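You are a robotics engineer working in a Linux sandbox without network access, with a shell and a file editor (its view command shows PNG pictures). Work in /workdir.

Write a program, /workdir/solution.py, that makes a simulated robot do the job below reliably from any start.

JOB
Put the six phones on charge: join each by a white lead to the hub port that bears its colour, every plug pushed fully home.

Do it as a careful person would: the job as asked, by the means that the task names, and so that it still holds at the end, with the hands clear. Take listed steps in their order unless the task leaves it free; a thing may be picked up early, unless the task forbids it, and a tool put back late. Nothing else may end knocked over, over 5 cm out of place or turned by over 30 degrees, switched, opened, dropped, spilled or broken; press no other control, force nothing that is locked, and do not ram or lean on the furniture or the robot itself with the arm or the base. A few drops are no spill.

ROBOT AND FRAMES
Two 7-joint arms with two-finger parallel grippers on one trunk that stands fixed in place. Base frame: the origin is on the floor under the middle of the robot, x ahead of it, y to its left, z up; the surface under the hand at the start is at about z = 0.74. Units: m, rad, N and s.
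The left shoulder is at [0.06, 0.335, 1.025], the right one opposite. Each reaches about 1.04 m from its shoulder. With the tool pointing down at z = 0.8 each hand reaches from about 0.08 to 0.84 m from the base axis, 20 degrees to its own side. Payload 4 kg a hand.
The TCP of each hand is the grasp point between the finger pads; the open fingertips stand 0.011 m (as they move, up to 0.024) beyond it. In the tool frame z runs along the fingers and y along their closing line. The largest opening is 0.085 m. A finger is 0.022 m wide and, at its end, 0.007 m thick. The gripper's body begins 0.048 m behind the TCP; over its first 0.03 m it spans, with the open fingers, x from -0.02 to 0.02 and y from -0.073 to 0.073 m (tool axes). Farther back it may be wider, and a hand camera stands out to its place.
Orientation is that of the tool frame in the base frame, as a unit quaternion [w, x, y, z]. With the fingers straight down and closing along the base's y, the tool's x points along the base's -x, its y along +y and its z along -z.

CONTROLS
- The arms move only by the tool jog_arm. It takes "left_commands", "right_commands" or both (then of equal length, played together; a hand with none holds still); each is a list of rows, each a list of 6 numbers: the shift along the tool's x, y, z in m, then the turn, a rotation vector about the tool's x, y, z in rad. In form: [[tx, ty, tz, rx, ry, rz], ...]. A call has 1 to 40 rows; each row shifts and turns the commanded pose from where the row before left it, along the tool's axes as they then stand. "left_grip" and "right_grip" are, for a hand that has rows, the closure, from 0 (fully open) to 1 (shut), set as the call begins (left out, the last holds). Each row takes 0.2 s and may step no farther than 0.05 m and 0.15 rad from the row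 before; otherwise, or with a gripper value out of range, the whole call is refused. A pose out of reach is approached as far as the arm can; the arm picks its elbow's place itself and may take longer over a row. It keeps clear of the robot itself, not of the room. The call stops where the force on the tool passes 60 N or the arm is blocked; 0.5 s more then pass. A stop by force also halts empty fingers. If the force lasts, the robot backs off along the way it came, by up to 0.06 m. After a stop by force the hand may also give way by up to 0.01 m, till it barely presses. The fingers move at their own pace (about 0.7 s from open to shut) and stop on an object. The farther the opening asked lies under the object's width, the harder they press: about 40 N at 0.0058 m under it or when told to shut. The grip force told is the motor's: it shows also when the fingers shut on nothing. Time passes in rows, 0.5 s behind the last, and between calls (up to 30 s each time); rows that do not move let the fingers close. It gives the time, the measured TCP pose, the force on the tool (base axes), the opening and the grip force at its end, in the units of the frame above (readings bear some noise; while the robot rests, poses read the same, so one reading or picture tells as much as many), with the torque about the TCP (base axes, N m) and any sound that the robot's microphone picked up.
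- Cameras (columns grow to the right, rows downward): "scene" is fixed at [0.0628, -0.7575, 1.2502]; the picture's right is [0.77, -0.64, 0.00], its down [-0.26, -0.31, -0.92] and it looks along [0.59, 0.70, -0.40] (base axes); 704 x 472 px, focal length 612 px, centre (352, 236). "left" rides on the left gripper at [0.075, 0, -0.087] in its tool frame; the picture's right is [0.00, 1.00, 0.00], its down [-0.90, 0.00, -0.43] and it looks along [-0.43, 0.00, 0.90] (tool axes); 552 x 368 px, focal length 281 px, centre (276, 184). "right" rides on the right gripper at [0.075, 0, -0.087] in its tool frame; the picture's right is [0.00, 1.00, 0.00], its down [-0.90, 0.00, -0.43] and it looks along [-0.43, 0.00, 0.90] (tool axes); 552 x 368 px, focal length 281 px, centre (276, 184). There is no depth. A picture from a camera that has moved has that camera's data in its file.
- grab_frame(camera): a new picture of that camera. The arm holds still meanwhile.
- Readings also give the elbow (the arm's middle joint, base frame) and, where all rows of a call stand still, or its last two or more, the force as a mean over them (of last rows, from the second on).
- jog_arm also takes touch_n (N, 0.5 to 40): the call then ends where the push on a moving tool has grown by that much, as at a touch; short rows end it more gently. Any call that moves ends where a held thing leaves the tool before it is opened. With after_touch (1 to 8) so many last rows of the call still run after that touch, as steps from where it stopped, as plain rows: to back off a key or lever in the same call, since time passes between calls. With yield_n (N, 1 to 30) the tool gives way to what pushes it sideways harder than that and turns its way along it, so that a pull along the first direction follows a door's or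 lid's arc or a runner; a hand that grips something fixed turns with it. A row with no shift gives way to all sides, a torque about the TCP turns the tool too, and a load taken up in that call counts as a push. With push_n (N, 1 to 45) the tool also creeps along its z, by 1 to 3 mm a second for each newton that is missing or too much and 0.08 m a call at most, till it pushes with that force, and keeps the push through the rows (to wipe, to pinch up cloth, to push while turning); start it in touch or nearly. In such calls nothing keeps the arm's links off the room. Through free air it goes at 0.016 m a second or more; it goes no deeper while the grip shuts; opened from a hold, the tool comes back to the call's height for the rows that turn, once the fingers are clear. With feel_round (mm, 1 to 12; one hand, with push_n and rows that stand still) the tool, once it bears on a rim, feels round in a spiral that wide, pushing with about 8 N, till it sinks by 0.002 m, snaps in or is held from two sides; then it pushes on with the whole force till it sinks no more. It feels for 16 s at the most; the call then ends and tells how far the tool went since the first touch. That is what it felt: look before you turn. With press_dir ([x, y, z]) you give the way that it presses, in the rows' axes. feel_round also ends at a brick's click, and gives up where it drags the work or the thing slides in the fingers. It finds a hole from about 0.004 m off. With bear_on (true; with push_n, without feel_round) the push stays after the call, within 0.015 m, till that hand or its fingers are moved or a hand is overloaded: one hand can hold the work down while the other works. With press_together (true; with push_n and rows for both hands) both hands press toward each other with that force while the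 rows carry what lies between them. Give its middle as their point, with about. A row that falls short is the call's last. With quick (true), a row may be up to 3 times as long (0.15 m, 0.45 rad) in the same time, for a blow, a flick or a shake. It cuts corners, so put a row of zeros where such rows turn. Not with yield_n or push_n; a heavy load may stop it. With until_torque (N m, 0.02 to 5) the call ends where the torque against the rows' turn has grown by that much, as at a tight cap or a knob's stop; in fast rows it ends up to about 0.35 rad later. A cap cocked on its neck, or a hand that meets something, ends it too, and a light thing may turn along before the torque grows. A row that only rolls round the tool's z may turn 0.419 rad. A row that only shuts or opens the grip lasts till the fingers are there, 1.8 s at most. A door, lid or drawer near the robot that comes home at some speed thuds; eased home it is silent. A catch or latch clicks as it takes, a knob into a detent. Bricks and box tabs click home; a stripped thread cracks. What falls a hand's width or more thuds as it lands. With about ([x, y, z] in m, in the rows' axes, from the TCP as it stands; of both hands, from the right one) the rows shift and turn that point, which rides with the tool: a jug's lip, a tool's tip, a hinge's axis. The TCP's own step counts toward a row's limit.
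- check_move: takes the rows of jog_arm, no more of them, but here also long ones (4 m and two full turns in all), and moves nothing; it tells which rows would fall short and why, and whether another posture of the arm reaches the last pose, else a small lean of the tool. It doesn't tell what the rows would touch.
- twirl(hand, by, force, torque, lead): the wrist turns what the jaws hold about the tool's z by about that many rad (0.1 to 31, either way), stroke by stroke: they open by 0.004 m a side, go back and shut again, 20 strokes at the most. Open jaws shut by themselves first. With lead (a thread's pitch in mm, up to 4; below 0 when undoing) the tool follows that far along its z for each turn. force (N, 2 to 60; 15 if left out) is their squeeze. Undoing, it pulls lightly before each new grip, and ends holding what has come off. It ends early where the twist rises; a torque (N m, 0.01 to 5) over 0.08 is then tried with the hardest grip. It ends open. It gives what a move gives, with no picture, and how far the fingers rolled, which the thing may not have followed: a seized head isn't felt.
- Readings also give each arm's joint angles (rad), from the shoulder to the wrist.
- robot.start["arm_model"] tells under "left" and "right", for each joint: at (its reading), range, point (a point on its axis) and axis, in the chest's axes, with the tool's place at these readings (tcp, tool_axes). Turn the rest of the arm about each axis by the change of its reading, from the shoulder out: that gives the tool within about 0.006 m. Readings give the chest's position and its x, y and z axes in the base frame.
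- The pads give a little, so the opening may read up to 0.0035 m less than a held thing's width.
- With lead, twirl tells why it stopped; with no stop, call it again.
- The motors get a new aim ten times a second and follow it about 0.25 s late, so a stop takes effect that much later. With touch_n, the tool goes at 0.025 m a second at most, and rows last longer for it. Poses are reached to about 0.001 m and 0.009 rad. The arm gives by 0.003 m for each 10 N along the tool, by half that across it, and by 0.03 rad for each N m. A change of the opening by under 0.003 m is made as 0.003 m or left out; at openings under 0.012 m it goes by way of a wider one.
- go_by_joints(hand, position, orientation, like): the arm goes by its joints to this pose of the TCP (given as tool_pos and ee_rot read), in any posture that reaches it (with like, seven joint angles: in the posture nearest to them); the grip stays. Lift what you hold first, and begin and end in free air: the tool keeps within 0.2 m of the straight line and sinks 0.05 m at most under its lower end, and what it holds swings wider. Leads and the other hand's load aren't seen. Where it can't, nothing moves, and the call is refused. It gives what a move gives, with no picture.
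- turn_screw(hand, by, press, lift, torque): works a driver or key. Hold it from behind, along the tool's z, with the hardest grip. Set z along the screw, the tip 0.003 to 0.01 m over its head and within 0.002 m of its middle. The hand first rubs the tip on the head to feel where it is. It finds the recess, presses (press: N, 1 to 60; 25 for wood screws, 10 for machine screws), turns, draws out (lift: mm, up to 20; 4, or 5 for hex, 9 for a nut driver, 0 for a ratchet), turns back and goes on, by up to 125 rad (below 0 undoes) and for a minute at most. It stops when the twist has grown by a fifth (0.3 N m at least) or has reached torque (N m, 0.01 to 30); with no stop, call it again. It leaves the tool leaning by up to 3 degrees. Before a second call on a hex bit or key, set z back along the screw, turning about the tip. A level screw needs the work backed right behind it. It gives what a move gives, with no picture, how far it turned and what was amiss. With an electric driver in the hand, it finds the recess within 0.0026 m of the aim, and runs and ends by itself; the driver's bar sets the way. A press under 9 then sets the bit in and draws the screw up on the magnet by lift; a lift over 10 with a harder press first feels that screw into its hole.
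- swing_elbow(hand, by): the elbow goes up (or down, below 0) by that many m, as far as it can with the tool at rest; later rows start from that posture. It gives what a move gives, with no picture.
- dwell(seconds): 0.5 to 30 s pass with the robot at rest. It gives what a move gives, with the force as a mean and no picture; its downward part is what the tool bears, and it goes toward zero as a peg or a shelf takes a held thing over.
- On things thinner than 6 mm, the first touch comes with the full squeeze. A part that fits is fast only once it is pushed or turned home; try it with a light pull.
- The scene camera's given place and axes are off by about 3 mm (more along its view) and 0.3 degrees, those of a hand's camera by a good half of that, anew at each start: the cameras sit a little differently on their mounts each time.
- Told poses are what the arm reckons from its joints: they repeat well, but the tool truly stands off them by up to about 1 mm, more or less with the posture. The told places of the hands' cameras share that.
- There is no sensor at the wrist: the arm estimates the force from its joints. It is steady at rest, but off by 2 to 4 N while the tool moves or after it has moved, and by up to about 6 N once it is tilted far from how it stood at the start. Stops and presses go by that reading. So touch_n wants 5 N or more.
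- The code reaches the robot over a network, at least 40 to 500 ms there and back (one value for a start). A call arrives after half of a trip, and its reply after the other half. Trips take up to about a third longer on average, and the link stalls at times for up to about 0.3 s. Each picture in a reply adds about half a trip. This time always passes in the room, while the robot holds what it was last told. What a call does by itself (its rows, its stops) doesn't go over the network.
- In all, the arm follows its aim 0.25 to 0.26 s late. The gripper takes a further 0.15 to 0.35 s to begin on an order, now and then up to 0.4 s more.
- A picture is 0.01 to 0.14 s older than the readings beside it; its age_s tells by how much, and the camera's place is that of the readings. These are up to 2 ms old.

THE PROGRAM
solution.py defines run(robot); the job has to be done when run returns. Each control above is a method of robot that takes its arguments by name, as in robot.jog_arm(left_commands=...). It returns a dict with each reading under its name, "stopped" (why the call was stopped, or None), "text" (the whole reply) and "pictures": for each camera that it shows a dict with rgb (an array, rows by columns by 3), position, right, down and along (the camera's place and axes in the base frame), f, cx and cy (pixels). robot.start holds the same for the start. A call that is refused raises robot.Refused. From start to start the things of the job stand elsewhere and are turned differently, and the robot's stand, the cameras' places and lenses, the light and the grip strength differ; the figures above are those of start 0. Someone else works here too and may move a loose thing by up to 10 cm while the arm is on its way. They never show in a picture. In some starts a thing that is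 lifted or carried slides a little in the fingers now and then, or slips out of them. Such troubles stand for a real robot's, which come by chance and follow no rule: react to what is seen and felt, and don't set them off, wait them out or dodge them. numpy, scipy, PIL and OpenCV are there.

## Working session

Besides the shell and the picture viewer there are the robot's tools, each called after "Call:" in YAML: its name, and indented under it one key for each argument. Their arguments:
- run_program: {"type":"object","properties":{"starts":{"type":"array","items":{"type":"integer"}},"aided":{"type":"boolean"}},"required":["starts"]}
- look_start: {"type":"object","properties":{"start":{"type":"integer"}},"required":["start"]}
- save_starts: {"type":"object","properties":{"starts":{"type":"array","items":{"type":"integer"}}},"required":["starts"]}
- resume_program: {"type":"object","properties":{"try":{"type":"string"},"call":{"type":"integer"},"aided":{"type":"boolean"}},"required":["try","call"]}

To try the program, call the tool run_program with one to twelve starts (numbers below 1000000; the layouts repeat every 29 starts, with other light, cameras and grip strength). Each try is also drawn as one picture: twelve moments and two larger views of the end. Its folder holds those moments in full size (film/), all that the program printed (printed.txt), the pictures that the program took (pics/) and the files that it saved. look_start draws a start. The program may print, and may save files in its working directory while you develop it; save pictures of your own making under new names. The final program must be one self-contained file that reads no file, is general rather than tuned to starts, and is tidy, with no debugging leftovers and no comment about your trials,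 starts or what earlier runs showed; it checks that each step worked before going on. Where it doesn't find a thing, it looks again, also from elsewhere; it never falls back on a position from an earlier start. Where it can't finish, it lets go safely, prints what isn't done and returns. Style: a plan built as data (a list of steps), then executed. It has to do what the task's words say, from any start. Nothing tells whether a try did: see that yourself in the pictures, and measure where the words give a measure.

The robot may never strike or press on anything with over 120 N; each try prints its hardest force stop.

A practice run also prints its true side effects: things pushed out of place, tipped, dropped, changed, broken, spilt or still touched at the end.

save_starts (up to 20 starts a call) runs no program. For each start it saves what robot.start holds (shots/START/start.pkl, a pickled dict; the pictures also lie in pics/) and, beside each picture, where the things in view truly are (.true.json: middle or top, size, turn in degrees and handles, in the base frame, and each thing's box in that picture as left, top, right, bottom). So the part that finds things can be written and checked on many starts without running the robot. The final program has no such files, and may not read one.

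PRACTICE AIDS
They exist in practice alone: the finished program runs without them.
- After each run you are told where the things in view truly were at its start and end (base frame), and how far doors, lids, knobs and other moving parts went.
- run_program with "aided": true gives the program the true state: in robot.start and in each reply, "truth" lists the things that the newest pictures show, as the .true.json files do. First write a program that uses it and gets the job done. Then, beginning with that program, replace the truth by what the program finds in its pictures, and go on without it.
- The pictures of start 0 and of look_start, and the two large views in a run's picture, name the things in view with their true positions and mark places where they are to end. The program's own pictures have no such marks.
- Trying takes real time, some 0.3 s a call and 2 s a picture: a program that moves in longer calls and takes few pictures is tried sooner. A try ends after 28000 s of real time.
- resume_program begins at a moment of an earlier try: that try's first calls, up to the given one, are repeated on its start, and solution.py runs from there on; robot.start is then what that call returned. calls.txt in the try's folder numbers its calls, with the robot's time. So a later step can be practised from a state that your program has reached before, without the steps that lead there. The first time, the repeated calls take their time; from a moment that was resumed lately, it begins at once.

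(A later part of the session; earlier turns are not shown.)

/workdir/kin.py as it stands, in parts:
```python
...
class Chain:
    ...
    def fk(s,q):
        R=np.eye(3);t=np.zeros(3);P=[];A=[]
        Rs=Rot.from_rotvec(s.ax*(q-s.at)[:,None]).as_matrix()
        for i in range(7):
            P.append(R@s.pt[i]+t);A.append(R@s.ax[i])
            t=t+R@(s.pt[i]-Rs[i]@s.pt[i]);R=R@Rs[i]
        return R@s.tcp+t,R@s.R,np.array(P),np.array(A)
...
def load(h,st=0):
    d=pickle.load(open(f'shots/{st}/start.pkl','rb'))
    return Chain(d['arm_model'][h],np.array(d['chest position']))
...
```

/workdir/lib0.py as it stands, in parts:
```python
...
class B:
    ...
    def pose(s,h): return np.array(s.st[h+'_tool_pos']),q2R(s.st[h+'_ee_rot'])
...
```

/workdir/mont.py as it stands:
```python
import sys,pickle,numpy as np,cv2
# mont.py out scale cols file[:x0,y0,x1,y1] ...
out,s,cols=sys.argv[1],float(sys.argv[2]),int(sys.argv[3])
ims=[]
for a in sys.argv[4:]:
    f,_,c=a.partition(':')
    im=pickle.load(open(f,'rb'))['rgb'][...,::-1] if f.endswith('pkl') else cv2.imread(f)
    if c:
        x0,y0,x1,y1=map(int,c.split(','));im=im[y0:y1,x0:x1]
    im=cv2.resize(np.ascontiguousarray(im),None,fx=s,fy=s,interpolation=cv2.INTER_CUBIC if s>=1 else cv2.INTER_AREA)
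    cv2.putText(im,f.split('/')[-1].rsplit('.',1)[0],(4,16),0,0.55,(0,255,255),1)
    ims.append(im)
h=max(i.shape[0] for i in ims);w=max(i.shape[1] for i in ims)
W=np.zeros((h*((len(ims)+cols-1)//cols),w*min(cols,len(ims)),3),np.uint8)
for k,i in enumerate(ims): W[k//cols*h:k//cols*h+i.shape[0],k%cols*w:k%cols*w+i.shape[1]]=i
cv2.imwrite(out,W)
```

```bash
cd /workdir && python3 -c "
import pickle,numpy as np
np.set_printoptions(precision=4,suppress=True,linewidth=160)
d=pickle.load(open('shots/0/start.pkl','rb'))
print(d.keys())
for h in ('left','right'):
    for k,v in d['arm_model'][h].items(): print(h,k,np.array(v).tolist())
import kin
for h in ('left','right'):
    c=kin.load(h); t,R,P,A=c.fk(np.zeros(7)); print(t,R,P,A,sep='\n')
for s in (1,2,3,7,12):
    d=pickle.load(open(f'shots/{s}/start.pkl','rb')); print(s,d['chest position'],d['chest axes'],d['left_tool_pos'],d['right_tool_pos'],d['left_joint angles'],d['right_joint angles'])
"; cat runs/004_start0/printed.txt | cut -c1-250 | tail -40; ls runs/00[3-7]*/ runs/007_start0/film
```

```text
dict_keys(['stopped', 'text', 't', 'left_tool_pos', 'left_ee_rot', 'left_ft_force', 'left_moment', 'left_width', 'left_grasp_force', 'left_joint angles', 'left_elbow', 'right_tool_pos', 'right_ee_rot', 'right_ft_force', 'right_moment', 'right_width', 'right_grasp_force', 'right_joint angles', 'right_elbow', 'chest position', 'chest axes', 'pictures', 'arm_model'])
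left at [0.00157, 0.19111, -0.45588, 1.39923, 0.08378, 1.57027, 2.69112]
left range [[-3.05433, 3.05433], [-2.19911, 2.19911], [-3.05433, 3.05433], [0.03491, 2.53073], [-3.05433, 3.05433], [-2.04204, 2.04204], [-3.05433, 3.05433]]
left point [[0.06, 0.33, -0.1284], [0.06, 0.3354, 0.0], [0.1, 0.3417, 0.2065], [0.1372, 0.3359, 0.4136], [0.3221, 0.2395, 0.4141], [0.4174, 0.1932, 0.414], [0.4173, 0.193, 0.2466]]
left axis [[0.0, 0.0, -1.0], [0.0015, 1.0, 0.0], [0.19, -0.0003, 0.9818], [0.4336, 0.8972, -0.0837], [0.9003, -0.4352, -0.0005], [0.4352, 0.9003, -0.0001], [0.0001, -0.0001, -1.0]]
left slides [False, False, False, False, False, False, False]
left tcp [0.4174, 0.193, 0.1045]
left tool_axes [[-1.0, -0.0003, -0.0001], [-0.0003, 1.0, -0.0001], [0.0001, -0.0001, -1.0]]
right at [-0.66288, 0.33563, -1.31336, 1.55771, 0.32481, 1.49679, 2.48221]
right range [[-3.05433, 3.05433], [-2.19911, 2.19911], [-3.05433, 3.05433], [0.03491, 2.53073], [-3.05433, 3.05433], [-2.04204, 2.04204], [-3.05433, 3.05433]]
right point [[0.06, -0.33, -0.1284], [0.0567, -0.3342, 0.0], [0.1074, -0.3819, 0.1986], [0.1584, -0.4197, 0.3993], [0.319, -0.2874, 0.3865], [0.4024, -0.2224, 0.3789], [0.4026, -0.222, 0.2114]]
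right axis [[0.0, 0.0, 1.0], [0.6154, 0.7882, 0.0], [-0.2596, 0.2027, -0.9442], [-0.563, 0.7627, 0.3185], [-0.788, -0.6115, 0.0715], [-0.6131, 0.79, 0.0002], [-0.0018, -0.0016, 1.0]]
right slides [False, False, False, False, False, False, False]
right tcp [0.4029, -0.2218, 0.0694]
right tool_axes [[-1.0, -0.0007, -0.0018], [-0.0007, 1.0, 0.0016], [0.0018, 0.0016, -1.0]]
[0.0601 0.3286 2.0694]
[[-1.     -0.0002 -0.    ]
 [ 0.0002 -1.      0.0001]
 [-0.      0.0001  1.    ]]
[[0.06   0.33   0.8964]
 [0.06   0.3354 1.0248]
 [0.06   0.3418 1.2351]
 [0.06   0.3354 1.4455]
 [0.06   0.329  1.654 ]
 [0.06   0.3288 1.7599]
 [0.0601 0.3286 1.9273]]
[[ 0.      0.     -1.    ]
 [-0.0001  1.      0.    ]
 [ 0.     -0.      1.    ]
 [-0.      1.     -0.    ]
 [ 0.0001 -0.      1.    ]
 [ 0.      1.      0.    ]
 [-0.      0.0001  1.    ]]
[ 0.06   -0.3285  2.0694]
[[-1.     -0.0002  0.    ]
 [ 0.0002 -1.      0.    ]
 [ 0.      0.      1.    ]]
[[ 0.06   -0.33    0.8964]
 [ 0.06   -0.3353  1.0248]
 [ 0.06   -0.3417  1.2351]
 [ 0.06   -0.3354  1.4456]
 [ 0.0599 -0.3289  1.6539]
 [ 0.0599 -0.3287  1.7599]
 [ 0.0599 -0.3286  1.9274]]
[[ 0.      0.      1.    ]
 [ 0.      1.      0.    ]
 [ 0.      0.     -1.    ]
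 [ 0.0001  1.     -0.    ]
 [ 0.      0.     -1.    ]
 [ 0.0001  1.     -0.    ]
 [-0.     -0.     -1.    ]]
1 [-0.0001, 0.0, 1.0248] [[1.0, 0.0004, 0.0], [-0.0004, 1.0, 0.0], [0.0, 0.0, 1.0]] [0.4146, 0.1991, 1.1017] [0.477, -0.2607, 1.0661] [-0.56, 0.461, -1.419, 1.482, 0.456, 1.585, 2.306] [-0.614, 0.602, -1.372, 1.447, 0.59, 1.56, 2.419]
2 [-0.0, -0.0001, 1.0249] [[1.0, 0.0004, 0.0], [-0.0004, 1.0, 0.0], [0.0, 0.0, 1.0]] [0.4689, 0.2743, 1.1117] [0.4385, -0.1395, 1.0732] [-0.611, 0.464, -1.218, 1.347, 0.435, 1.618, 2.594] [-0.003, 0.342, -0.668, 1.433, 0.211, 1.44, 2.475]
3 [0.0001, 0.0001, 1.0249] [[1.0, 0.0004, 0.0], [-0.0004, 1.0, 0.0], [0.0, 0.0, 1.0]] [0.4546, 0.2983, 1.0786] [0.4419, -0.1261, 1.127] [-0.785, 0.686, -1.632, 1.497, 0.689, 1.663, 2.353] [0.122, 0.333, -0.553, 1.244, 0.173, 1.609, 2.499]
7 [-0.0001, 0.0001, 1.0246] [[1.0, 0.0004, 0.0], [-0.0004, 1.0, 0.0], [0.0, 0.0, 1.0]] [0.4501, 0.0945, 1.0516] [0.4777, -0.3665, 1.0251] [0.271, 0.387, -0.407, 1.389, 0.152, 1.395, 2.464] [0.698, 0.443, 1.171, 1.614, -0.417, 1.361, -2.615]
12 [0.0001, 0.0001, 1.0249] [[1.0, 0.0004, 0.0], [-0.0004, 1.0, 0.0], [0.0, 0.0, 1.0]] [0.4482, 0.1043, 1.0685] [0.5311, -0.4018, 1.048] [0.202, 0.375, -0.485, 1.367, 0.175, 1.442, 2.459] [0.435, 0.524, 1.0, 1.363, -0.436, 1.485, -2.602]
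left_elbow: [0.4761, 0.292, 1.0782]
right_tool_pos: [0.4029, -0.2216, 1.0943]
right_ee_rot: [0.001, -0.001, 1.0, 0.001]
right_ft_force: [0.1, 0.0, -0.1]
right_mean force: [0.03, -0.19, -0.04]
right_moment: [-0.01, 0.03, 0.09]
right_width: 0.0853
right_grasp_force: 0.1
right_joint angles: [-0.661, 0.335, -1.312, 1.557, 0.325, 1.497, 2.482]
right_elbow: [0.1589, -0.4201, 1.4241]
chest position: [-0.0, 0.0, 1.0248]
chest axes: [[1.0, 0.0, 0.0], [0.0, 1.0, 0.0], [0.0, 0.0, 1.0]]
move left [0.82 0.25 0.8 ] err mm [-26.5   4.4   1.2] deg [-0.02 -0.11 -0.  ] F [-1.3, 0.0, 0.7] w 0.0176 None t 12.3
move left [0.82 0.25 0.78] err mm [-0.7 -0.2  0.1] deg [ 0.11 -0.03  0.04] F [0.3, -0.6, 0.1] w 0.0176 None t 15.0
    [0.171, 1.009, 0.042, 1.484, -0.564, -0.152, 0.428] ["left joints allow a turn about the tool's z of: [6.109, -5.76]"]
move left [0.82  0.25  0.755] err mm [0.8 0.2 9.8] deg [0. 0. 0.] F [0.7, -0.1, 1.1] w 0.0176 stopped in row 11 (left hand): the force on the tool changed by as much as was asked; the commanded pose now lies on the row's line, as far along as the too
    [0.155, 1.04, 0.019, 1.475, -0.545, -0.18, 0.422] ["left joints allow a turn about the tool's z of: [5.934, -5.76]", "stopped in row 11 (left hand): the force on the tool changed by as much as was asked; the commanded pose now lies on the row's l
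move left [0.82 0.25 0.82] err mm [-0.1  0.9 -0.8] deg [-0.11 -0.   -0.04] F [0.3, -1.5, 0.3] w 0.0296 None t 19.5
p [0.7329 0.3547 0.7652] zt 0.7648
move left [0.7329 0.3547 0.8052] err mm [ 0.3346 -0.3759  0.7513] deg [ 0.09 -0.07 -0.13] F [1.0, -0.3, 0.9] w 0.0296 None t 21.0
    [-0.11, 0.85, -0.143, 1.831, -0.372, -0.347, 0.38] ["left joints allow a turn about the tool's z of: [5.76, -5.585]"]
move left [0.7329 0.3547 0.7682] err mm [-0.3654 -0.4759 -0.0487] deg [0.06 0.04 0.24] F [0.5, -1.5, 2.0] w 0.0291 None t 22.0
move left [0.7329 0.3547 0.7682] err mm [-0.3654 -0.3759  0.0513] deg [-0.04  0.03  0.19] F [0.5, -1.6, 2.2] w 0.0291 None t 22.7
move left [0.7329 0.3547 0.7682] err mm [0.2346 0.8241 0.2513] deg [ 0.03  0.03 -0.27] F [0.3, -0.6, 2.1] w 0.0296 None t 23.5
move left [0.7329 0.3547 0.7682] err mm [ 0.1346 -0.9759 -0.2487] deg [ 0.03  0.03 -0.27] F [0.2, 0.0, 1.1] w 0.0296 None t 24.2
move left [0.7329 0.3547 0.7658] err mm [0.1346 0.7241 0.1   ] deg [0.06 0.04 0.24] F [0.4, -0.3, 1.5] w 0.0291 None t 25.0
move left [0.7329 0.3547 0.7658] err mm [-0.2654  0.4241 -0.4   ] deg [0.06 0.04 0.24] F [0.2, -0.2, 1.4] w 0.0291 None t 25.8
move left [0.7329 0.3547 0.7658] err mm [-0.1654 -0.8759 -0.1   ] deg [-0.32 -0.34 -0.3 ] F [0.3, 0.7, 1.0] w 0.0296 None t 26.5
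move left [0.7329 0.3547 0.7658] err mm [0.1346 0.7241 0.1   ] deg [0.06 0.04 0.24] F [0.5, 0.8, 0.7] w 0.0296 None t 27.2
grip left 1.0 0.0159 39.8 [0.5, 1.0, 0.9] t 28.5
    [-0.122, 0.942, -0.162, 1.822, -0.339, -0.431, 0.356] ["left joints allow a turn about the tool's z of: [5.585, -5.411]"]
move left [0.7329 0.3547 0.8158] err mm [-0.4654 -1.1759  0.1   ] deg [-0.02  0.03 -0.17] F [0.1, -0.6, -0.6] w 0.0159 None t 29.6
move left [0.62 0.3  1.  ] err mm [1.2 0.2 0.1] deg [-0.19  0.03  0.26] F [0.8, 0.3, 0.6] w 0.0159 None t 31.7
    [0.653, 0.304, 0.649, 2.051, -0.637, 0.084, 0.422] ["left joints allow a turn about the tool's z of: [4.538, -4.189]"]
move left [0.6  0.25 1.28] err mm [-0.1 -0.1 -0.5] deg [-0.07  0.29 -0.06] F [1.6, 0.2, -0.3] w 0.0159 None t 34.0
    [1.506, 0.157, 1.47, 1.356, -0.028, 0.998, -0.183] ["left joints allow a turn about the tool's z of: [3.316, -3.491]"]
[([0.535, 0.254, 1.063], None, None), ([0.615, 0.251, 1.258], -86.0, 90), ([0.504, 0.242, 0.833], 92.0, 7)]
[([0.546, 0.253, 1.061], None, None), ([0.615, 0.251, 1.258], -86.0, 90), ([0.532, 0.24, 0.829], 101.0, 2)]
[([0.55, 0.252, 1.06], None, None), ([0.615, 0.251, 1.258], -86.0, 90), ([0.543, 0.239, 0.828], 102.0, 1)]
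real 50.05825686454773
runs/003_start0/:
a0.pkl
a1.pkl
a10.pkl
a2.pkl
a3.pkl
a4.pkl
a5.pkl
a6.pkl
a7.pkl
a8.pkl
a9.pkl
calls.txt
film
film.png
pics
printed.txt
solution.py

runs/004_start0/:
b0.pkl
b1.pkl
b2.pkl
b3.pkl
b4.pkl
b5.pkl
calls.txt
film
film.png
pics
printed.txt
s0.pkl
s1.pkl
s2.pkl
s30.pkl
s31.pkl
s32.pkl
solution.py

runs/005_start0/:
c0.pkl
c1.pkl
c2.pkl
c3.pkl
c4.pkl
c5.pkl
c6.pkl
c7.pkl
calls.txt
film
film.png
pics
printed.txt
solution.py

runs/006_start0/:
calls.txt
film
film.png
pics
printed.txt
solution.py

runs/007_start0/:
calls.txt
film
film.png
pics
printed.txt
solution.py

runs/007_start0/film:
00_0s.png
01_11s.png
02_18s.png
03_18s.png
04_27s.png
05_32s.png
06_37s.png
07_43s.png
08_49s.png
09_49s.png
10_54s.png
11_58s.png
```

View /workdir/runs/007_start0/film.png

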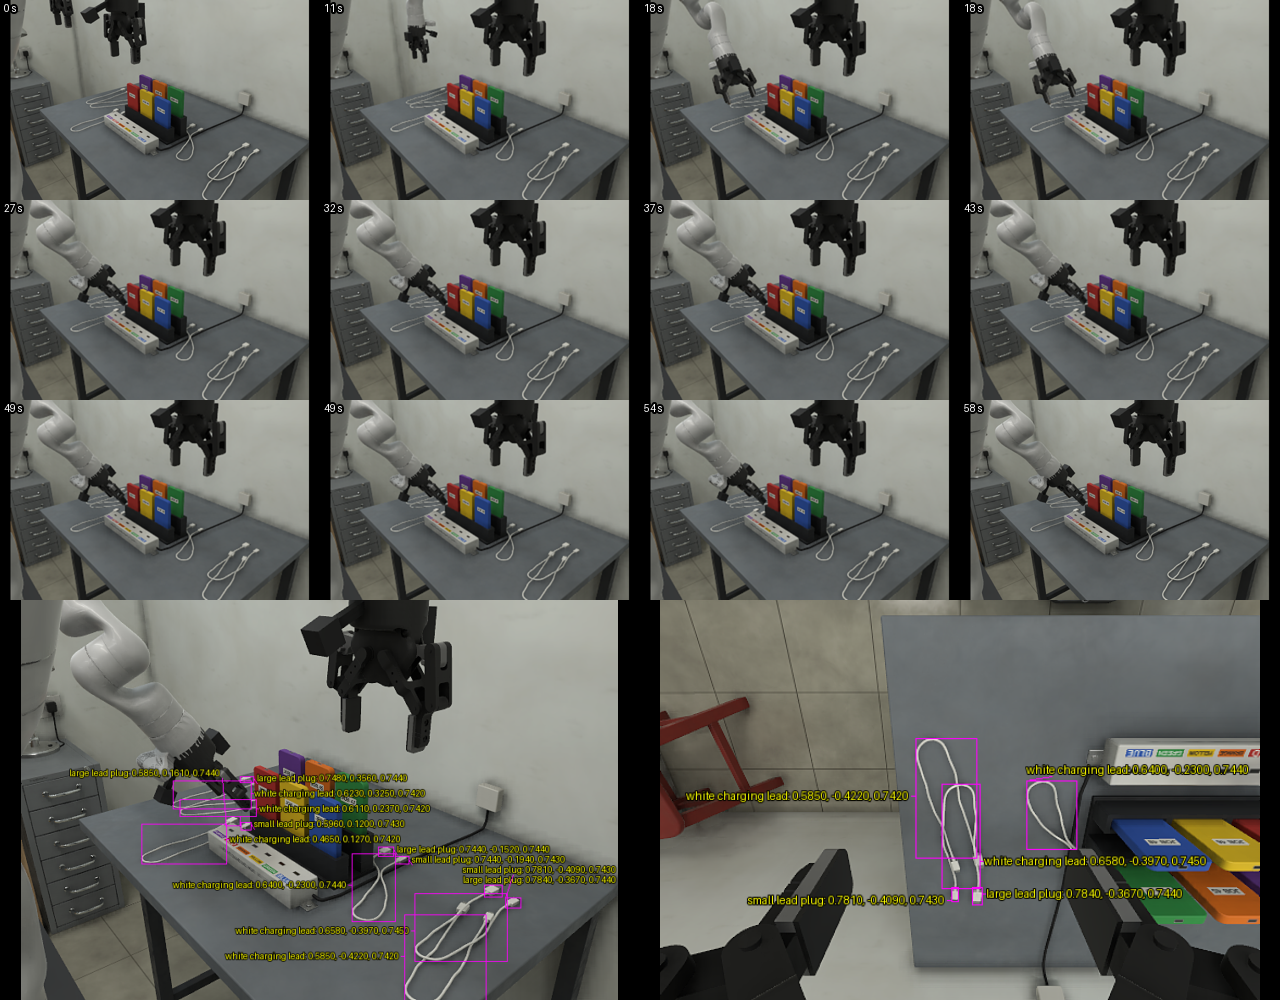

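```bash
cd /workdir && python3 mont.py v/m1.png 0.9 3 runs/003_start0/a{0,1,2,3,4,5,6,7,8}.pkl && python3 mont.py v/m2.png 0.9 3 runs/004_start0/b{0,1,2,3,4,5}.pkl runs/005_start0/c{0,1,2}.pkl
```

```text
(no output)
```

View /workdir/v/m1.png

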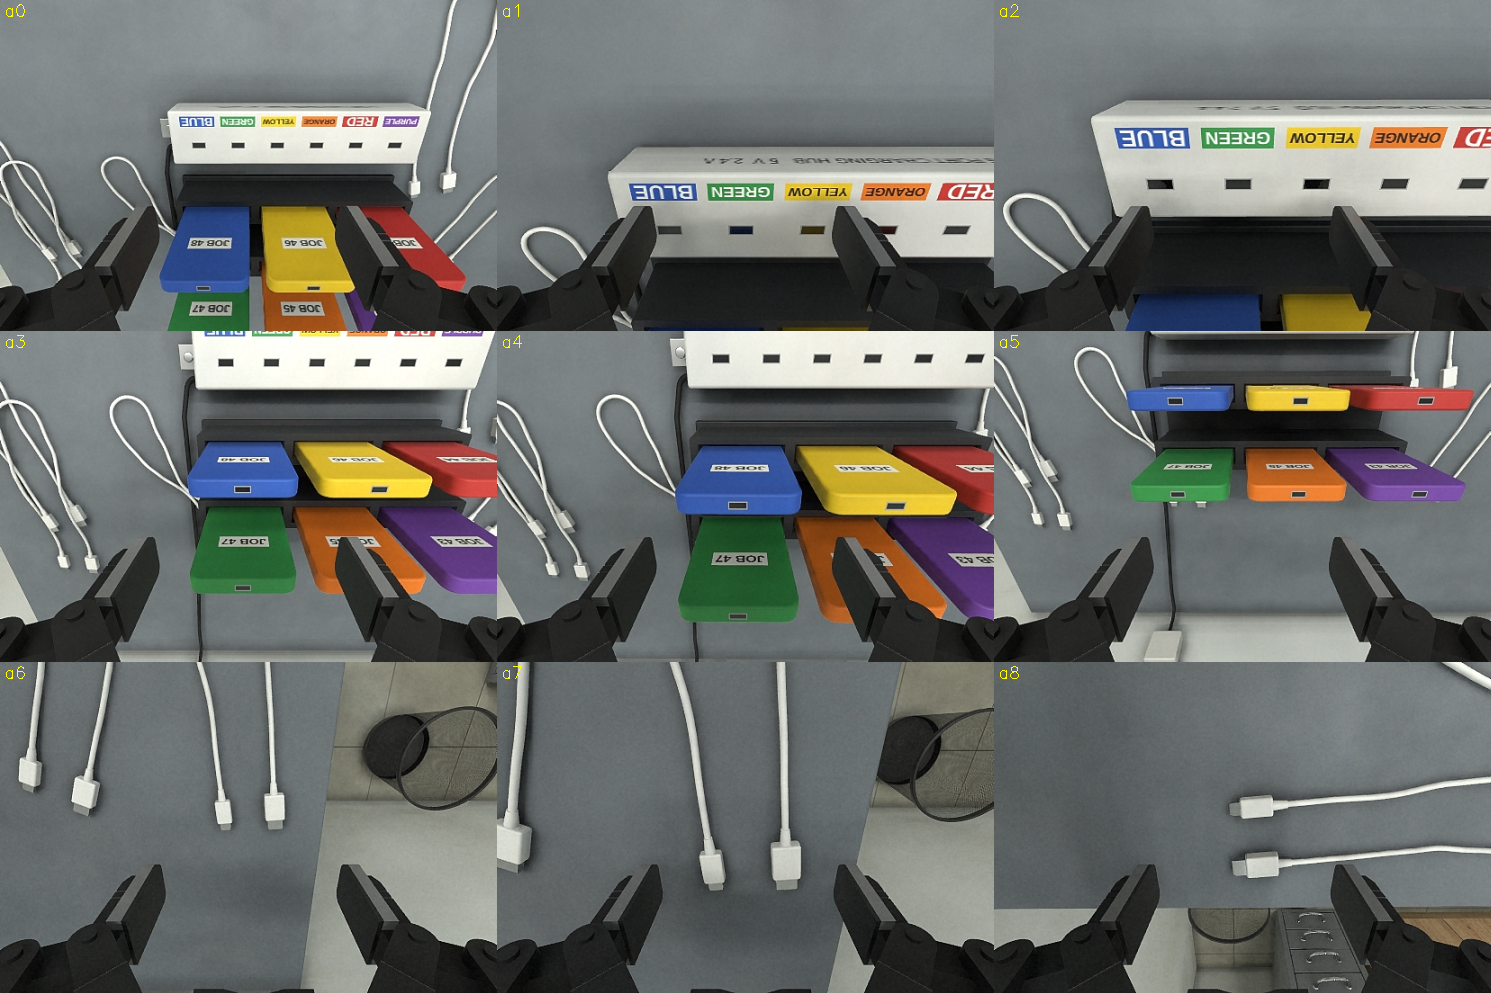

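View /workdir/v/m2.png

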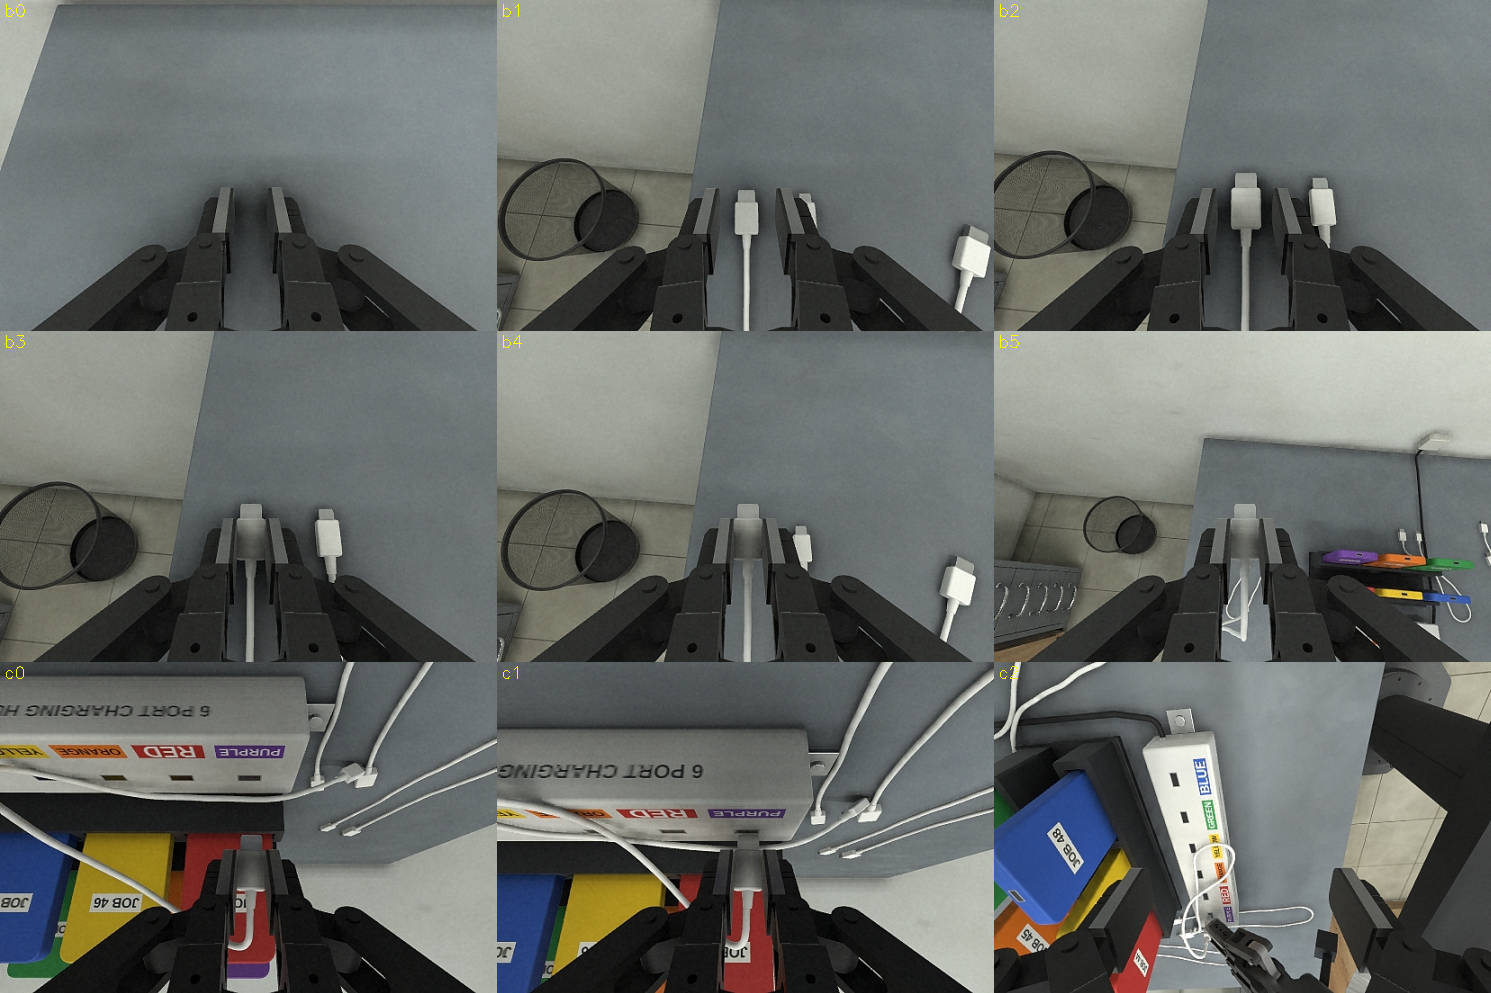

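```bash
cd /workdir && cat > t1.py <<'EOF'
import pickle,numpy as np,cv2
ims=[]
for s in range(12):
    d=pickle.load(open(f'shots/{s}/start.pkl','rb'))
    im=d['pictures']['left']['rgb'][200:330,110:210,::-1]
    im=np.clip((im/255.)**0.6*255,0,255).astype(np.uint8)
    ims.append(cv2.resize(im,None,fx=2.6,fy=2.6,interpolation=cv2.INTER_CUBIC))
cv2.imwrite('v/m1.png',np.vstack([np.hstack(ims[:6]),np.hstack(ims[6:])]))
EOF
python3 t1.py; python3 mont.py v/m2.png 4 2 runs/004_start0/b0.pkl:190,170,370,330 runs/004_start0/b3.pkl:190,170,370,330 runs/003_start0/a7.pkl:60,200,240,360 runs/003_start0/a7.pkl:200,150,380,310
```

```text
(no output)
```

View /workdir/v/m1.png

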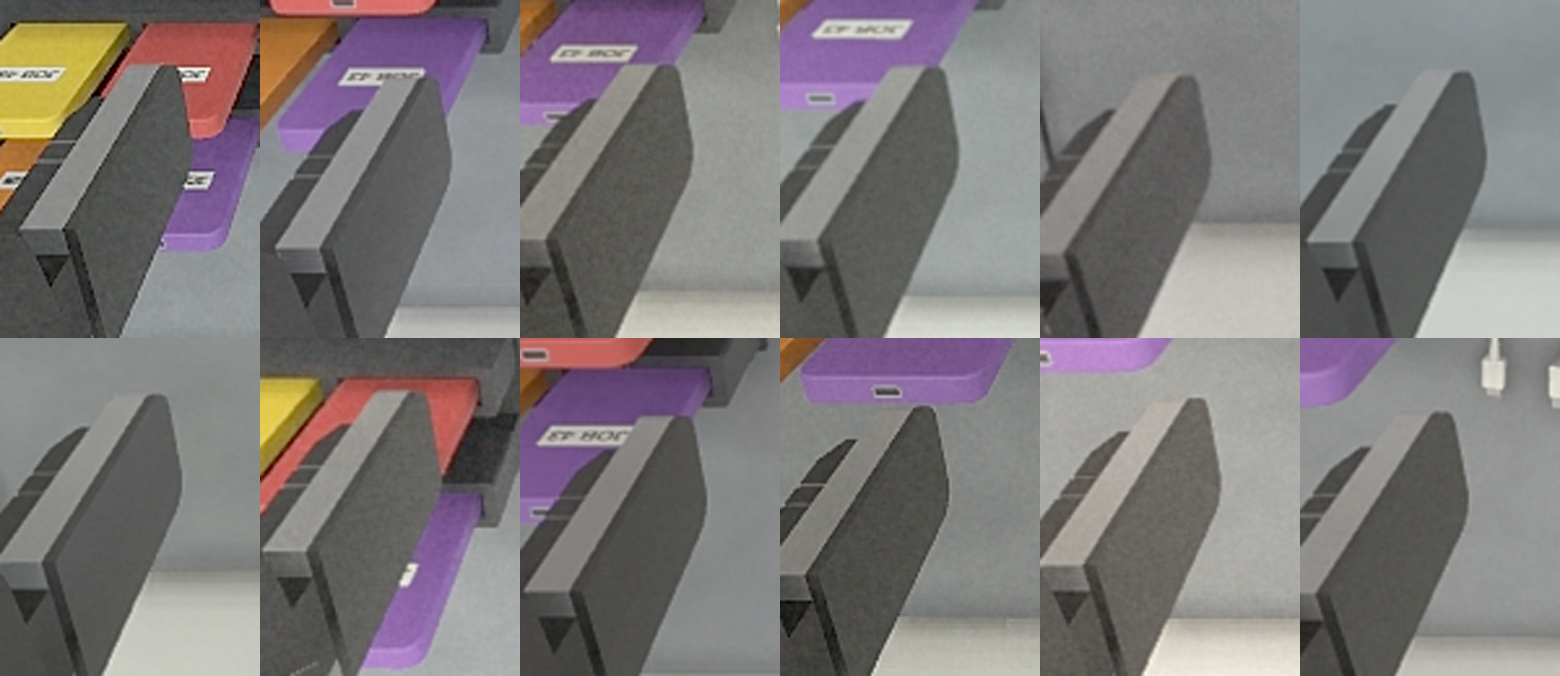

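View /workdir/v/m2.png

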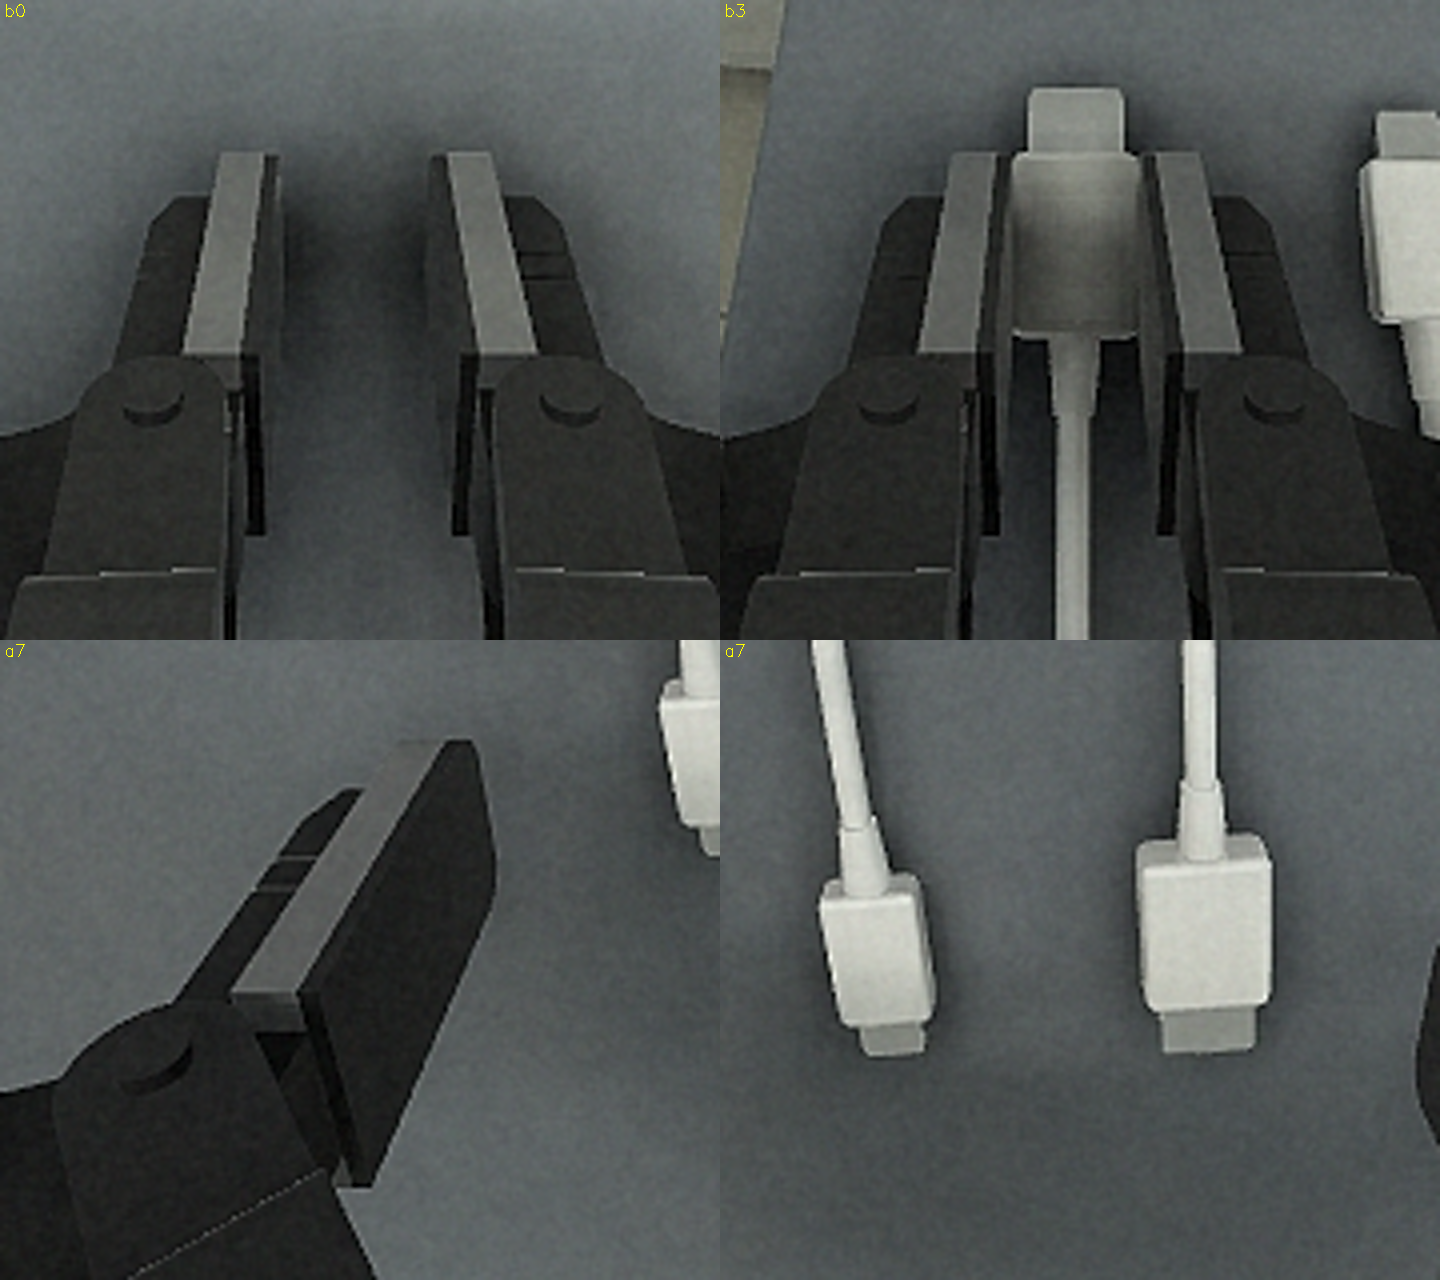

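```bash
mkdir -p /workdir/src && cd /workdir && cat > src/a_base.py <<'EOF'
"""Join six phones to the hub ports of their colours with six white leads.

For each phone a lead is lifted off the table by one plug, so that the other plug hangs straight
down. The second hand takes that plug, the first hand lets go and takes its own plug again as it
hangs. Both plugs then point down in the same known grip, and are pushed home one after the other.
"""
import itertools
from dataclasses import dataclass

import cv2
import numpy as np
from scipy.optimize import least_squares, linear_sum_assignment
from scipy.spatial.transform import Rotation

MM = 0.001
X, Y, Z = np.eye(3)


class Setback(Exception):
    """A step did not work out."""


class NoWay(Setback):
    """The arm has no safe way to a pose."""


# ---------------------------------------------------------------- geometry

def vec(*values):
    return np.array(values, float)


def unit(v):
    return v / np.linalg.norm(v, axis=-1, keepdims=True)


def norm(v):
    return float(np.linalg.norm(v))


def turn(axis, degrees):
    return Rotation.from_rotvec(axis * np.radians(degrees)).as_matrix()


def wrap(angle, period=360.0):
    return (angle + period / 2) % period - period / 2


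def bearing(v):
    return float(np.degrees(np.arctan2(v[1], v[0])))


def along(heading):
    return turn(Z, heading) @ X


def underhand(heading, lean):
    """Tool axes with the fingers leaning from straight down toward a heading, camera beneath."""
    return turn(Z, heading) @ turn(Y, -lean) @ np.diag([-1.0, 1.0, -1.0])


def overhand(heading, lean):
    """The same with the camera on top."""
    return underhand(heading, lean) @ turn(Z, 180)


@dataclass
class Pose:
    pos: np.ndarray
    rot: np.ndarray

    def point(self, local):
        return self.pos + np.asarray(local) @ self.rot.T

    def local(self, point):
        return (np.asarray(point) - self.pos) @ self.rot

    def __mul__(self, inner):
        return Pose(self.point(inner.pos), self.rot @ inner.rot)

    def inverse(self):
        return Pose(-self.pos @ self.rot, self.rot.T)

    def shifted(self, shift):
        return Pose(self.pos + shift, self.rot)

    def backed(self, distance):
        return self.shifted(-distance * self.rot[:, 2])

    def turned(self, rot, about):
        return Pose(about + rot @ (self.pos - about), rot @ self.rot)

    def turn_to(self, other):
        return Rotation.from_matrix(self.rot.T @ other.rot).as_rotvec()

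    def toward(self, other, share):
        part = Rotation.from_rotvec(share * self.turn_to(other)).as_matrix()
        return Pose(self.pos + share * (other.pos - self.pos), self.rot @ part)


EOF
cat > src/b_arm.py <<'EOF'
# ---------------------------------------------------------------- arms

WRIST = 0.3095          # from the middle of the wrist to the TCP
FULL_OPENING = 0.085
CAMERA = vec(0.075, 0, -0.087)
FINGER_END = 0.024      # how far the nearly shut fingers stand beyond the TCP
PAD_HALF = 0.011


def zyz_angles(rot):
    """Both sets of z-y-z angles of a stack of rotations."""
    a = np.arctan2(rot[:, 1, 2], rot[:, 0, 2])
    b = np.arccos(np.clip(rot[:, 2, 2], -1, 1))
    c = np.arctan2(rot[:, 2, 1], -rot[:, 2, 0])
    return np.stack([a, b, c], 1), np.stack([a + np.pi, -b, c + np.pi], 1)


class Arm:
    """Kinematics and rough shape of one arm; all methods work on stacks of postures."""

    SWIVELS = np.radians(np.arange(-72, 73, 12))
    # Balls that cover the wrist and the gripper: x, y, z in the tool frame, and radius.
    HAND = np.array([
        [0, 0, -0.265, 0.046], [0, 0, -0.215, 0.046], [0, 0, -0.17, 0.046], [0, 0, -0.125, 0.042],
        [0.055, 0.025, -0.165, 0.025], [0.055, -0.025, -0.165, 0.025], [0.08, 0, -0.1, 0.022],
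        [-0.048, 0, -0.11, 0.02], [0, 0.025, -0.085, 0.036], [0, -0.025, -0.085, 0.036],
        [0, 0.046, -0.052, 0.021], [0, -0.046, -0.052, 0.021]])

    def __init__(self, model, chest):
        self.low, self.high = np.array(model["range"]).T
        self.points = np.array(model["point"]) + chest
        self.axes = unit(np.array(model["axis"]))
        self.tcp = np.array(model["tcp"]) + chest
        self.tool = Rotation.from_matrix(np.array(model["tool_axes"]).T).as_matrix()
        upright = self.chain(-np.array([model["at"]]))
        self.tcp, self.tool, self.points, self.axes = (part[0] for part in upright)
        self.shoulder = self.points[1]
        self.upper = self.points[3, 2] - self.points[1, 2]
        self.fore = self.points[5, 2] - self.points[3, 2]

    def chain(self, q):
        """TCP, tool axes, joint points and joint axes."""
        rot, shift = np.tile(np.eye(3), (len(q), 1, 1)), np.zeros((len(q), 3))
        points, axes = [], []
        for point, axis, angle in zip(self.points, self.axes, q.T):
            points.append(rot @ point + shift)
            axes.append(rot @ axis)
            k = np.cross(np.eye(3), axis)
            angle = angle[:, None, None]
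            rot = rot @ (np.eye(3) + np.sin(angle) * k + (1 - np.cos(angle)) * (k @ k))
            shift = points[-1] - rot @ point
        return rot @ self.tcp + shift, rot @ self.tool, np.stack(points, 1), np.stack(axes, 1)

    def _miss(self, q, pose):
        tcp, tool, points, axes = self.chain(q)
        twist = Rotation.from_matrix(pose.rot @ tool.transpose(0, 2, 1)).as_rotvec()
        jacobian = np.concatenate([np.cross(axes, tcp[:, None] - points), 0.3 * axes], 2)
        return np.hstack([pose.pos - tcp, 0.3 * twist]), jacobian.transpose(0, 2, 1)

    def postures(self, pose):
        """Postures that reach a pose, and how awkward each one is."""
        reach = pose.backed(WRIST).pos - self.shoulder
        span, out = norm(reach), unit(reach)
        if not 0.24 < span < self.upper + self.fore - 0.004:
            return np.zeros((0, 7)), np.zeros(0)
        mid = (self.upper ** 2 - self.fore ** 2 + span ** 2) / (2 * span)
        up = unit(Z - out * out[2])
        circle = np.outer(np.cos(self.SWIVELS), up) + np.outer(np.sin(self.SWIVELS), np.cross(up, out))
        elbow = mid * out + np.sqrt(self.upper ** 2 - mid ** 2) * circle
        upper, fore = unit(elbow), unit(reach - elbow)
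        hinge = unit(np.cross(upper, fore))
        at_shoulder = np.stack([np.cross(hinge, upper), hinge, upper], 2)
        at_elbow = np.stack([np.cross(hinge, fore), hinge, fore], 2)
        at_wrist = at_elbow.transpose(0, 2, 1) @ pose.rot @ self.tool.T
        bend = np.arccos((upper * fore).sum(1))[:, None]
        q = np.vstack([np.hstack([a, bend, b])
                       for a in zyz_angles(at_shoulder) for b in zyz_angles(at_wrist)])
        q = wrap(q * np.sign(self.axes.sum(1)), 2 * np.pi)
        for _ in range(5):
            miss, jac = self._miss(q, pose)
            pull = np.linalg.solve(jac @ jac.transpose(0, 2, 1) + 1e-4 * np.eye(6), miss[..., None])
            q = q + np.clip((jac.transpose(0, 2, 1) @ pull)[..., 0], -0.2, 0.2)
        miss, jac = self._miss(q, pose)
        room = np.minimum(q - self.low, self.high - q)
        agility = np.linalg.svd(jac, compute_uv=False)[:, -1]
        cost = (12 * (np.maximum(0, 0.35 - room) ** 2).sum(1) + 1.2 * np.tile(self.SWIVELS, 4) ** 2
                + 20 * np.maximum(0, 0.08 - agility) + 0.05 * q[:, 4] ** 2 + 0.05 * q[:, 2] ** 2)
        good = (np.linalg.norm(miss, axis=1) < 0.5 * MM) & (room.min(1) > 0.04)
        return q[good], cost[good]

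    def balls(self, q, opening):
        """Middles and radii of balls that cover the arm."""
        tcp, tool, points, _ = self.chain(q)
        side = opening / 2
        end = FINGER_END - 0.013 * (opening / FULL_OPENING) ** 3
        fingers = [[x, sign * (side + out), end + z, radius] for sign in (1, -1) for x, out, z, radius in (
            (0, 0.014, -0.048, 0.016), (0, 0.007, -0.025, 0.012),
            (0.006, 0.003, -0.005, 0.005), (-0.006, 0.003, -0.005, 0.005))]
        hand = np.vstack([self.HAND, fingers])
        links = [points[:, a] + share * (points[:, b] - points[:, a])
                 for a, b in ((1, 3), (3, 5)) for share in (0.25, 0.5, 0.75, 1)]
        middles = np.concatenate([np.stack(links, 1), tcp[:, None] + hand[:, :3] @ tool.transpose(0, 2, 1)], 1)
        return middles, np.concatenate([np.full(len(links), 0.052), hand[:, 3]])


@dataclass
class Block:
    """A box to keep clear of: its corners in a frame, and the gap wanted."""
    frame: Pose
    low: tuple
    high: tuple
    gap: float

    def distance(self, points):
        local = self.frame.local(points)
        outside = np.maximum(self.low - local, local - self.high)
        return np.linalg.norm(np.maximum(outside, 0), axis=-1) + np.minimum(outside.max(-1), 0)


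BASE = Pose(np.zeros(3), np.eye(3))
TRUNK = Block(BASE, (-0.09, -0.04, 0), (-0.02, 0.04, 1.8), 0.04)
ARM_GAP = 0.03


class Planner:
    """Finds chains of postures between which an arm can go by its joints without touching anything."""

    def __init__(self, arm, opening, blocks, other_balls):
        self.arm, self.opening, self.blocks, self.other = arm, opening, blocks, other_balls
        self.gaps = np.array([block.gap for block in blocks] + [ARM_GAP, ARM_GAP])

    def clearance(self, q):
        """For each posture: the gap to each block, to the other arm, and from the hand to its own shoulder."""
        middles, radii = self.arm.balls(q, self.opening)
        gaps = [(block.distance(middles) - radii).min(1) for block in self.blocks]
        column = self.arm.shoulder - np.outer([0, 0.08, 0.16, 0.24], Z)
        for first, (others, sizes) in ((0, self.other), (7, (column, np.full(4, 0.055)))):
            apart = np.linalg.norm(middles[:, first:, None] - others, axis=-1)
            gaps.append((apart - radii[first:, None] - sizes).min((1, 2)))
        return np.stack(gaps, 1)

    def postures(self, pose):
        q, cost = self.arm.postures(pose)
        if not len(q):
            return q, cost
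        gaps = self.clearance(q)
        cost = cost + 25 * np.maximum(0, self.gaps - gaps).sum(1)
        free = gaps.min(1) > -2 * MM
        return q[free], cost[free]

    def effort(self, *poses):
        """How awkward it is to reach all these poses; infinite where one is out of reach."""
        return sum(self.postures(pose)[1].min(initial=np.inf) for pose in poses)

    def _passes(self, q0, q1, stray, sway, tether):
        q = np.linspace(q0, q1, int(np.abs(q1 - q0).max() / 0.06) + 3)
        tcp, tool = self.arm.chain(q)[:2]
        line = tcp[-1] - tcp[0]
        share = np.clip((tcp - tcp[0]) @ line / (line @ line + 1e-9), 0, 1)
        if np.linalg.norm(tcp - tcp[0] - np.outer(share, line), axis=1).max() > stray:
            return False
        if tcp[:, 2].min() < min(tcp[0, 2], tcp[-1, 2]) - 0.04:
            return False
        turned = [np.arccos(np.clip(((tool * end).sum((1, 2)) - 1) / 2, -1, 1)) for end in (tool[0], tool[-1])]
        if (turned[0] + turned[1] - turned[0][-1]).max() > sway:
            return False
        if tether is not None:
            stretch = np.linalg.norm(tcp - tether[0], axis=1)
            if stretch.max() > max(tether[1], stretch[0] + 0.01):
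                return False
        gaps = self.clearance(q)
        return bool((gaps >= np.minimum(self.gaps, np.minimum(gaps[0], gaps[-1])) - 4 * MM).all())

    def route(self, q0, start, goal, stray, sway, tether):
        """Poses and postures to go through, the goal last."""
        for legs, rise in ((1, 0), (2, 0), (3, 0), (2, 0.08), (4, 0.06), (6, 0), (4, 0.16)):
            poses = [start.toward(goal, k / legs).shifted(Z * rise * np.sin(np.pi * k / legs))
                     for k in range(1, legs)] + [goal]
            layers = [(q0[None], np.zeros(1))] + [self.postures(pose) for pose in poses]
            if not len(layers[-1][0]):
                break
            if not all(len(q) for q, _ in layers):
                continue
            edges = []
            for (a, _), (b, cost) in zip(layers, layers[1:]):
                change = np.abs(a[:, None] - b)
                edges.append(0.6 * change.max(2) + 0.1 * change.sum(2) + cost * (1 if b is layers[-1][0] else 0.3))
            tested, limit = {}, None
            for _ in range(25 * legs):
                picks, total = cheapest_chain(edges)
                limit = total + 2.0 if limit is None else limit
                if not total <= min(limit, 1e6):
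                    break
                for k, edge in enumerate(zip(picks, picks[1:])):
                    if (k, edge) not in tested:
                        ends = layers[k][0][edge[0]], layers[k + 1][0][edge[1]]
                        tested[k, edge] = self._passes(*ends, stray, sway, tether)
                    if not tested[k, edge]:
                        edges[k][edge] = np.inf
                        break
                else:
                    return [(pose, layer[0][pick]) for pose, layer, pick in zip(poses, layers[1:], picks[1:])]
        raise NoWay(f"no safe way to {np.round(goal.pos, 3)}")


def cheapest_chain(edges):
    """The cheapest way through layers that are joined by these tables of costs."""
    total, parents = np.zeros(1), []
    for table in edges:
        through = total[:, None] + table
        parents.append(through.argmin(0))
        total = through.min(0)
    picks = [int(total.argmin())]
    for parent in reversed(parents):
        picks.append(int(parent[picks[-1]]))
    return picks[::-1], float(total.min())


EOF
cat > t2.py <<'EOF'
import pickle,time
exec(open('src/a_base.py').read()+open('src/b_arm.py').read())
np.set_printoptions(precision=3,suppress=True,linewidth=160)
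d=pickle.load(open('shots/0/start.pkl','rb'))
A={h:Arm(d['arm_model'][h],np.array(d['chest position'])) for h in('left','right')}
for h in A:
    print(A[h].chain(np.array([d[h+'_joint angles']]))[0],d[h+'_tool_pos'])
    s=1 if h=='left' else -1
    for name,p in (('top',Pose(vec(.6,.3*s,.8),overhand(0,0))),('hold',Pose(vec(.44,0,1.26),overhand(-90*s,70))),('carry',Pose(vec(.6,.3*s,1.45),overhand(-45*s,80))),('take',Pose(vec(.3,-.02*s,.81),underhand(-90*s,35))),('J',Pose(vec(.4,.05*s,1.18),underhand(-90*s,0))),('ins',Pose(vec(.47,0,.82),underhand(0,35)))):
        t=time.time();q,c=A[h].postures(p);o=np.argsort(c)[:2]
        print(name,len(q),q[o],c[o],round(time.time()-t,4))
EOF
python3 t2.py
```

```text
[[0.417 0.193 1.129]] [0.4172, 0.1933, 1.1294]
top 49 [[ 0.052  0.807 -0.001  1.48   0.001  0.855 -0.053]
 [ 0.217  0.815  0.284  1.488 -0.268  0.876  0.155]] [0.   0.06] 0.0038
hold 36 [[ 0.105  0.182  0.006  1.624 -1.251  1.401  1.761]
 [-0.474  0.253 -0.734  1.605 -1.101  1.235  1.691]] [0.078 0.14 ] 0.0032
carry 38 [[-0.518  0.157  0.006  1.212 -1.343  1.354  1.321]
 [-1.067  0.22  -0.739  1.193 -1.146  1.213  1.273]] [0.09  0.146] 0.0031
take 44 [[ 0.137  0.725 -0.665  2.339  0.422 -0.186 -2.588]
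 [ 1.115  0.684  0.683  2.373  1.341 -0.919  2.646]] [0.691 0.857] 0.0031
J 35 [[ 0.687  0.321  0.002  1.04  -0.001  1.781 -2.256]
 [ 0.431  0.352 -0.43   1.028  0.148  1.789 -2.376]] [0.095 0.176] 0.0032
ins 50 [[ 0.538  0.78  -0.613  1.988 -1.542 -0.884 -2.297]
 [ 0.539  0.78  -0.613  1.985  1.597  0.885  0.848]] [0.348 0.357] 0.0031
[[ 0.403 -0.222  1.094]] [0.4029, -0.2216, 1.0943]
top 49 [[ 0.052  0.807 -0.001  1.481  0.001  0.854 -0.053]
 [ 0.217  0.815  0.284  1.489 -0.269  0.876  0.155]] [0.   0.06] 0.0032
hold 36 [[ 0.105  0.182  0.006  1.624 -1.251  1.401  1.76 ]
 [-0.474  0.253 -0.734  1.605 -1.101  1.234  1.69 ]] [0.078 0.14 ] 0.0031
carry 38 [[-0.518  0.157  0.006  1.212 -1.343  1.354  1.321]
 [-1.067  0.22  -0.739  1.193 -1.147  1.213  1.272]] [0.09  0.146] 0.003
take 44 [[ 0.137  0.725 -0.665  2.339  0.422 -0.186 -2.588]
 [ 1.115  0.684  0.683  2.373  1.341 -0.92   2.646]] [0.692 0.857] 0.0031
J 35 [[ 0.687  0.321  0.002  1.04  -0.001  1.781 -2.256]
 [ 0.431  0.353 -0.43   1.028  0.148  1.789 -2.376]] [0.094 0.175] 0.0031
ins 50 [[ 0.538  0.78  -0.613  1.987 -1.542 -0.884 -2.297]
 [ 0.538  0.78  -0.613  1.985  1.597  0.884  0.848]] [0.348 0.357] 0.0031
```

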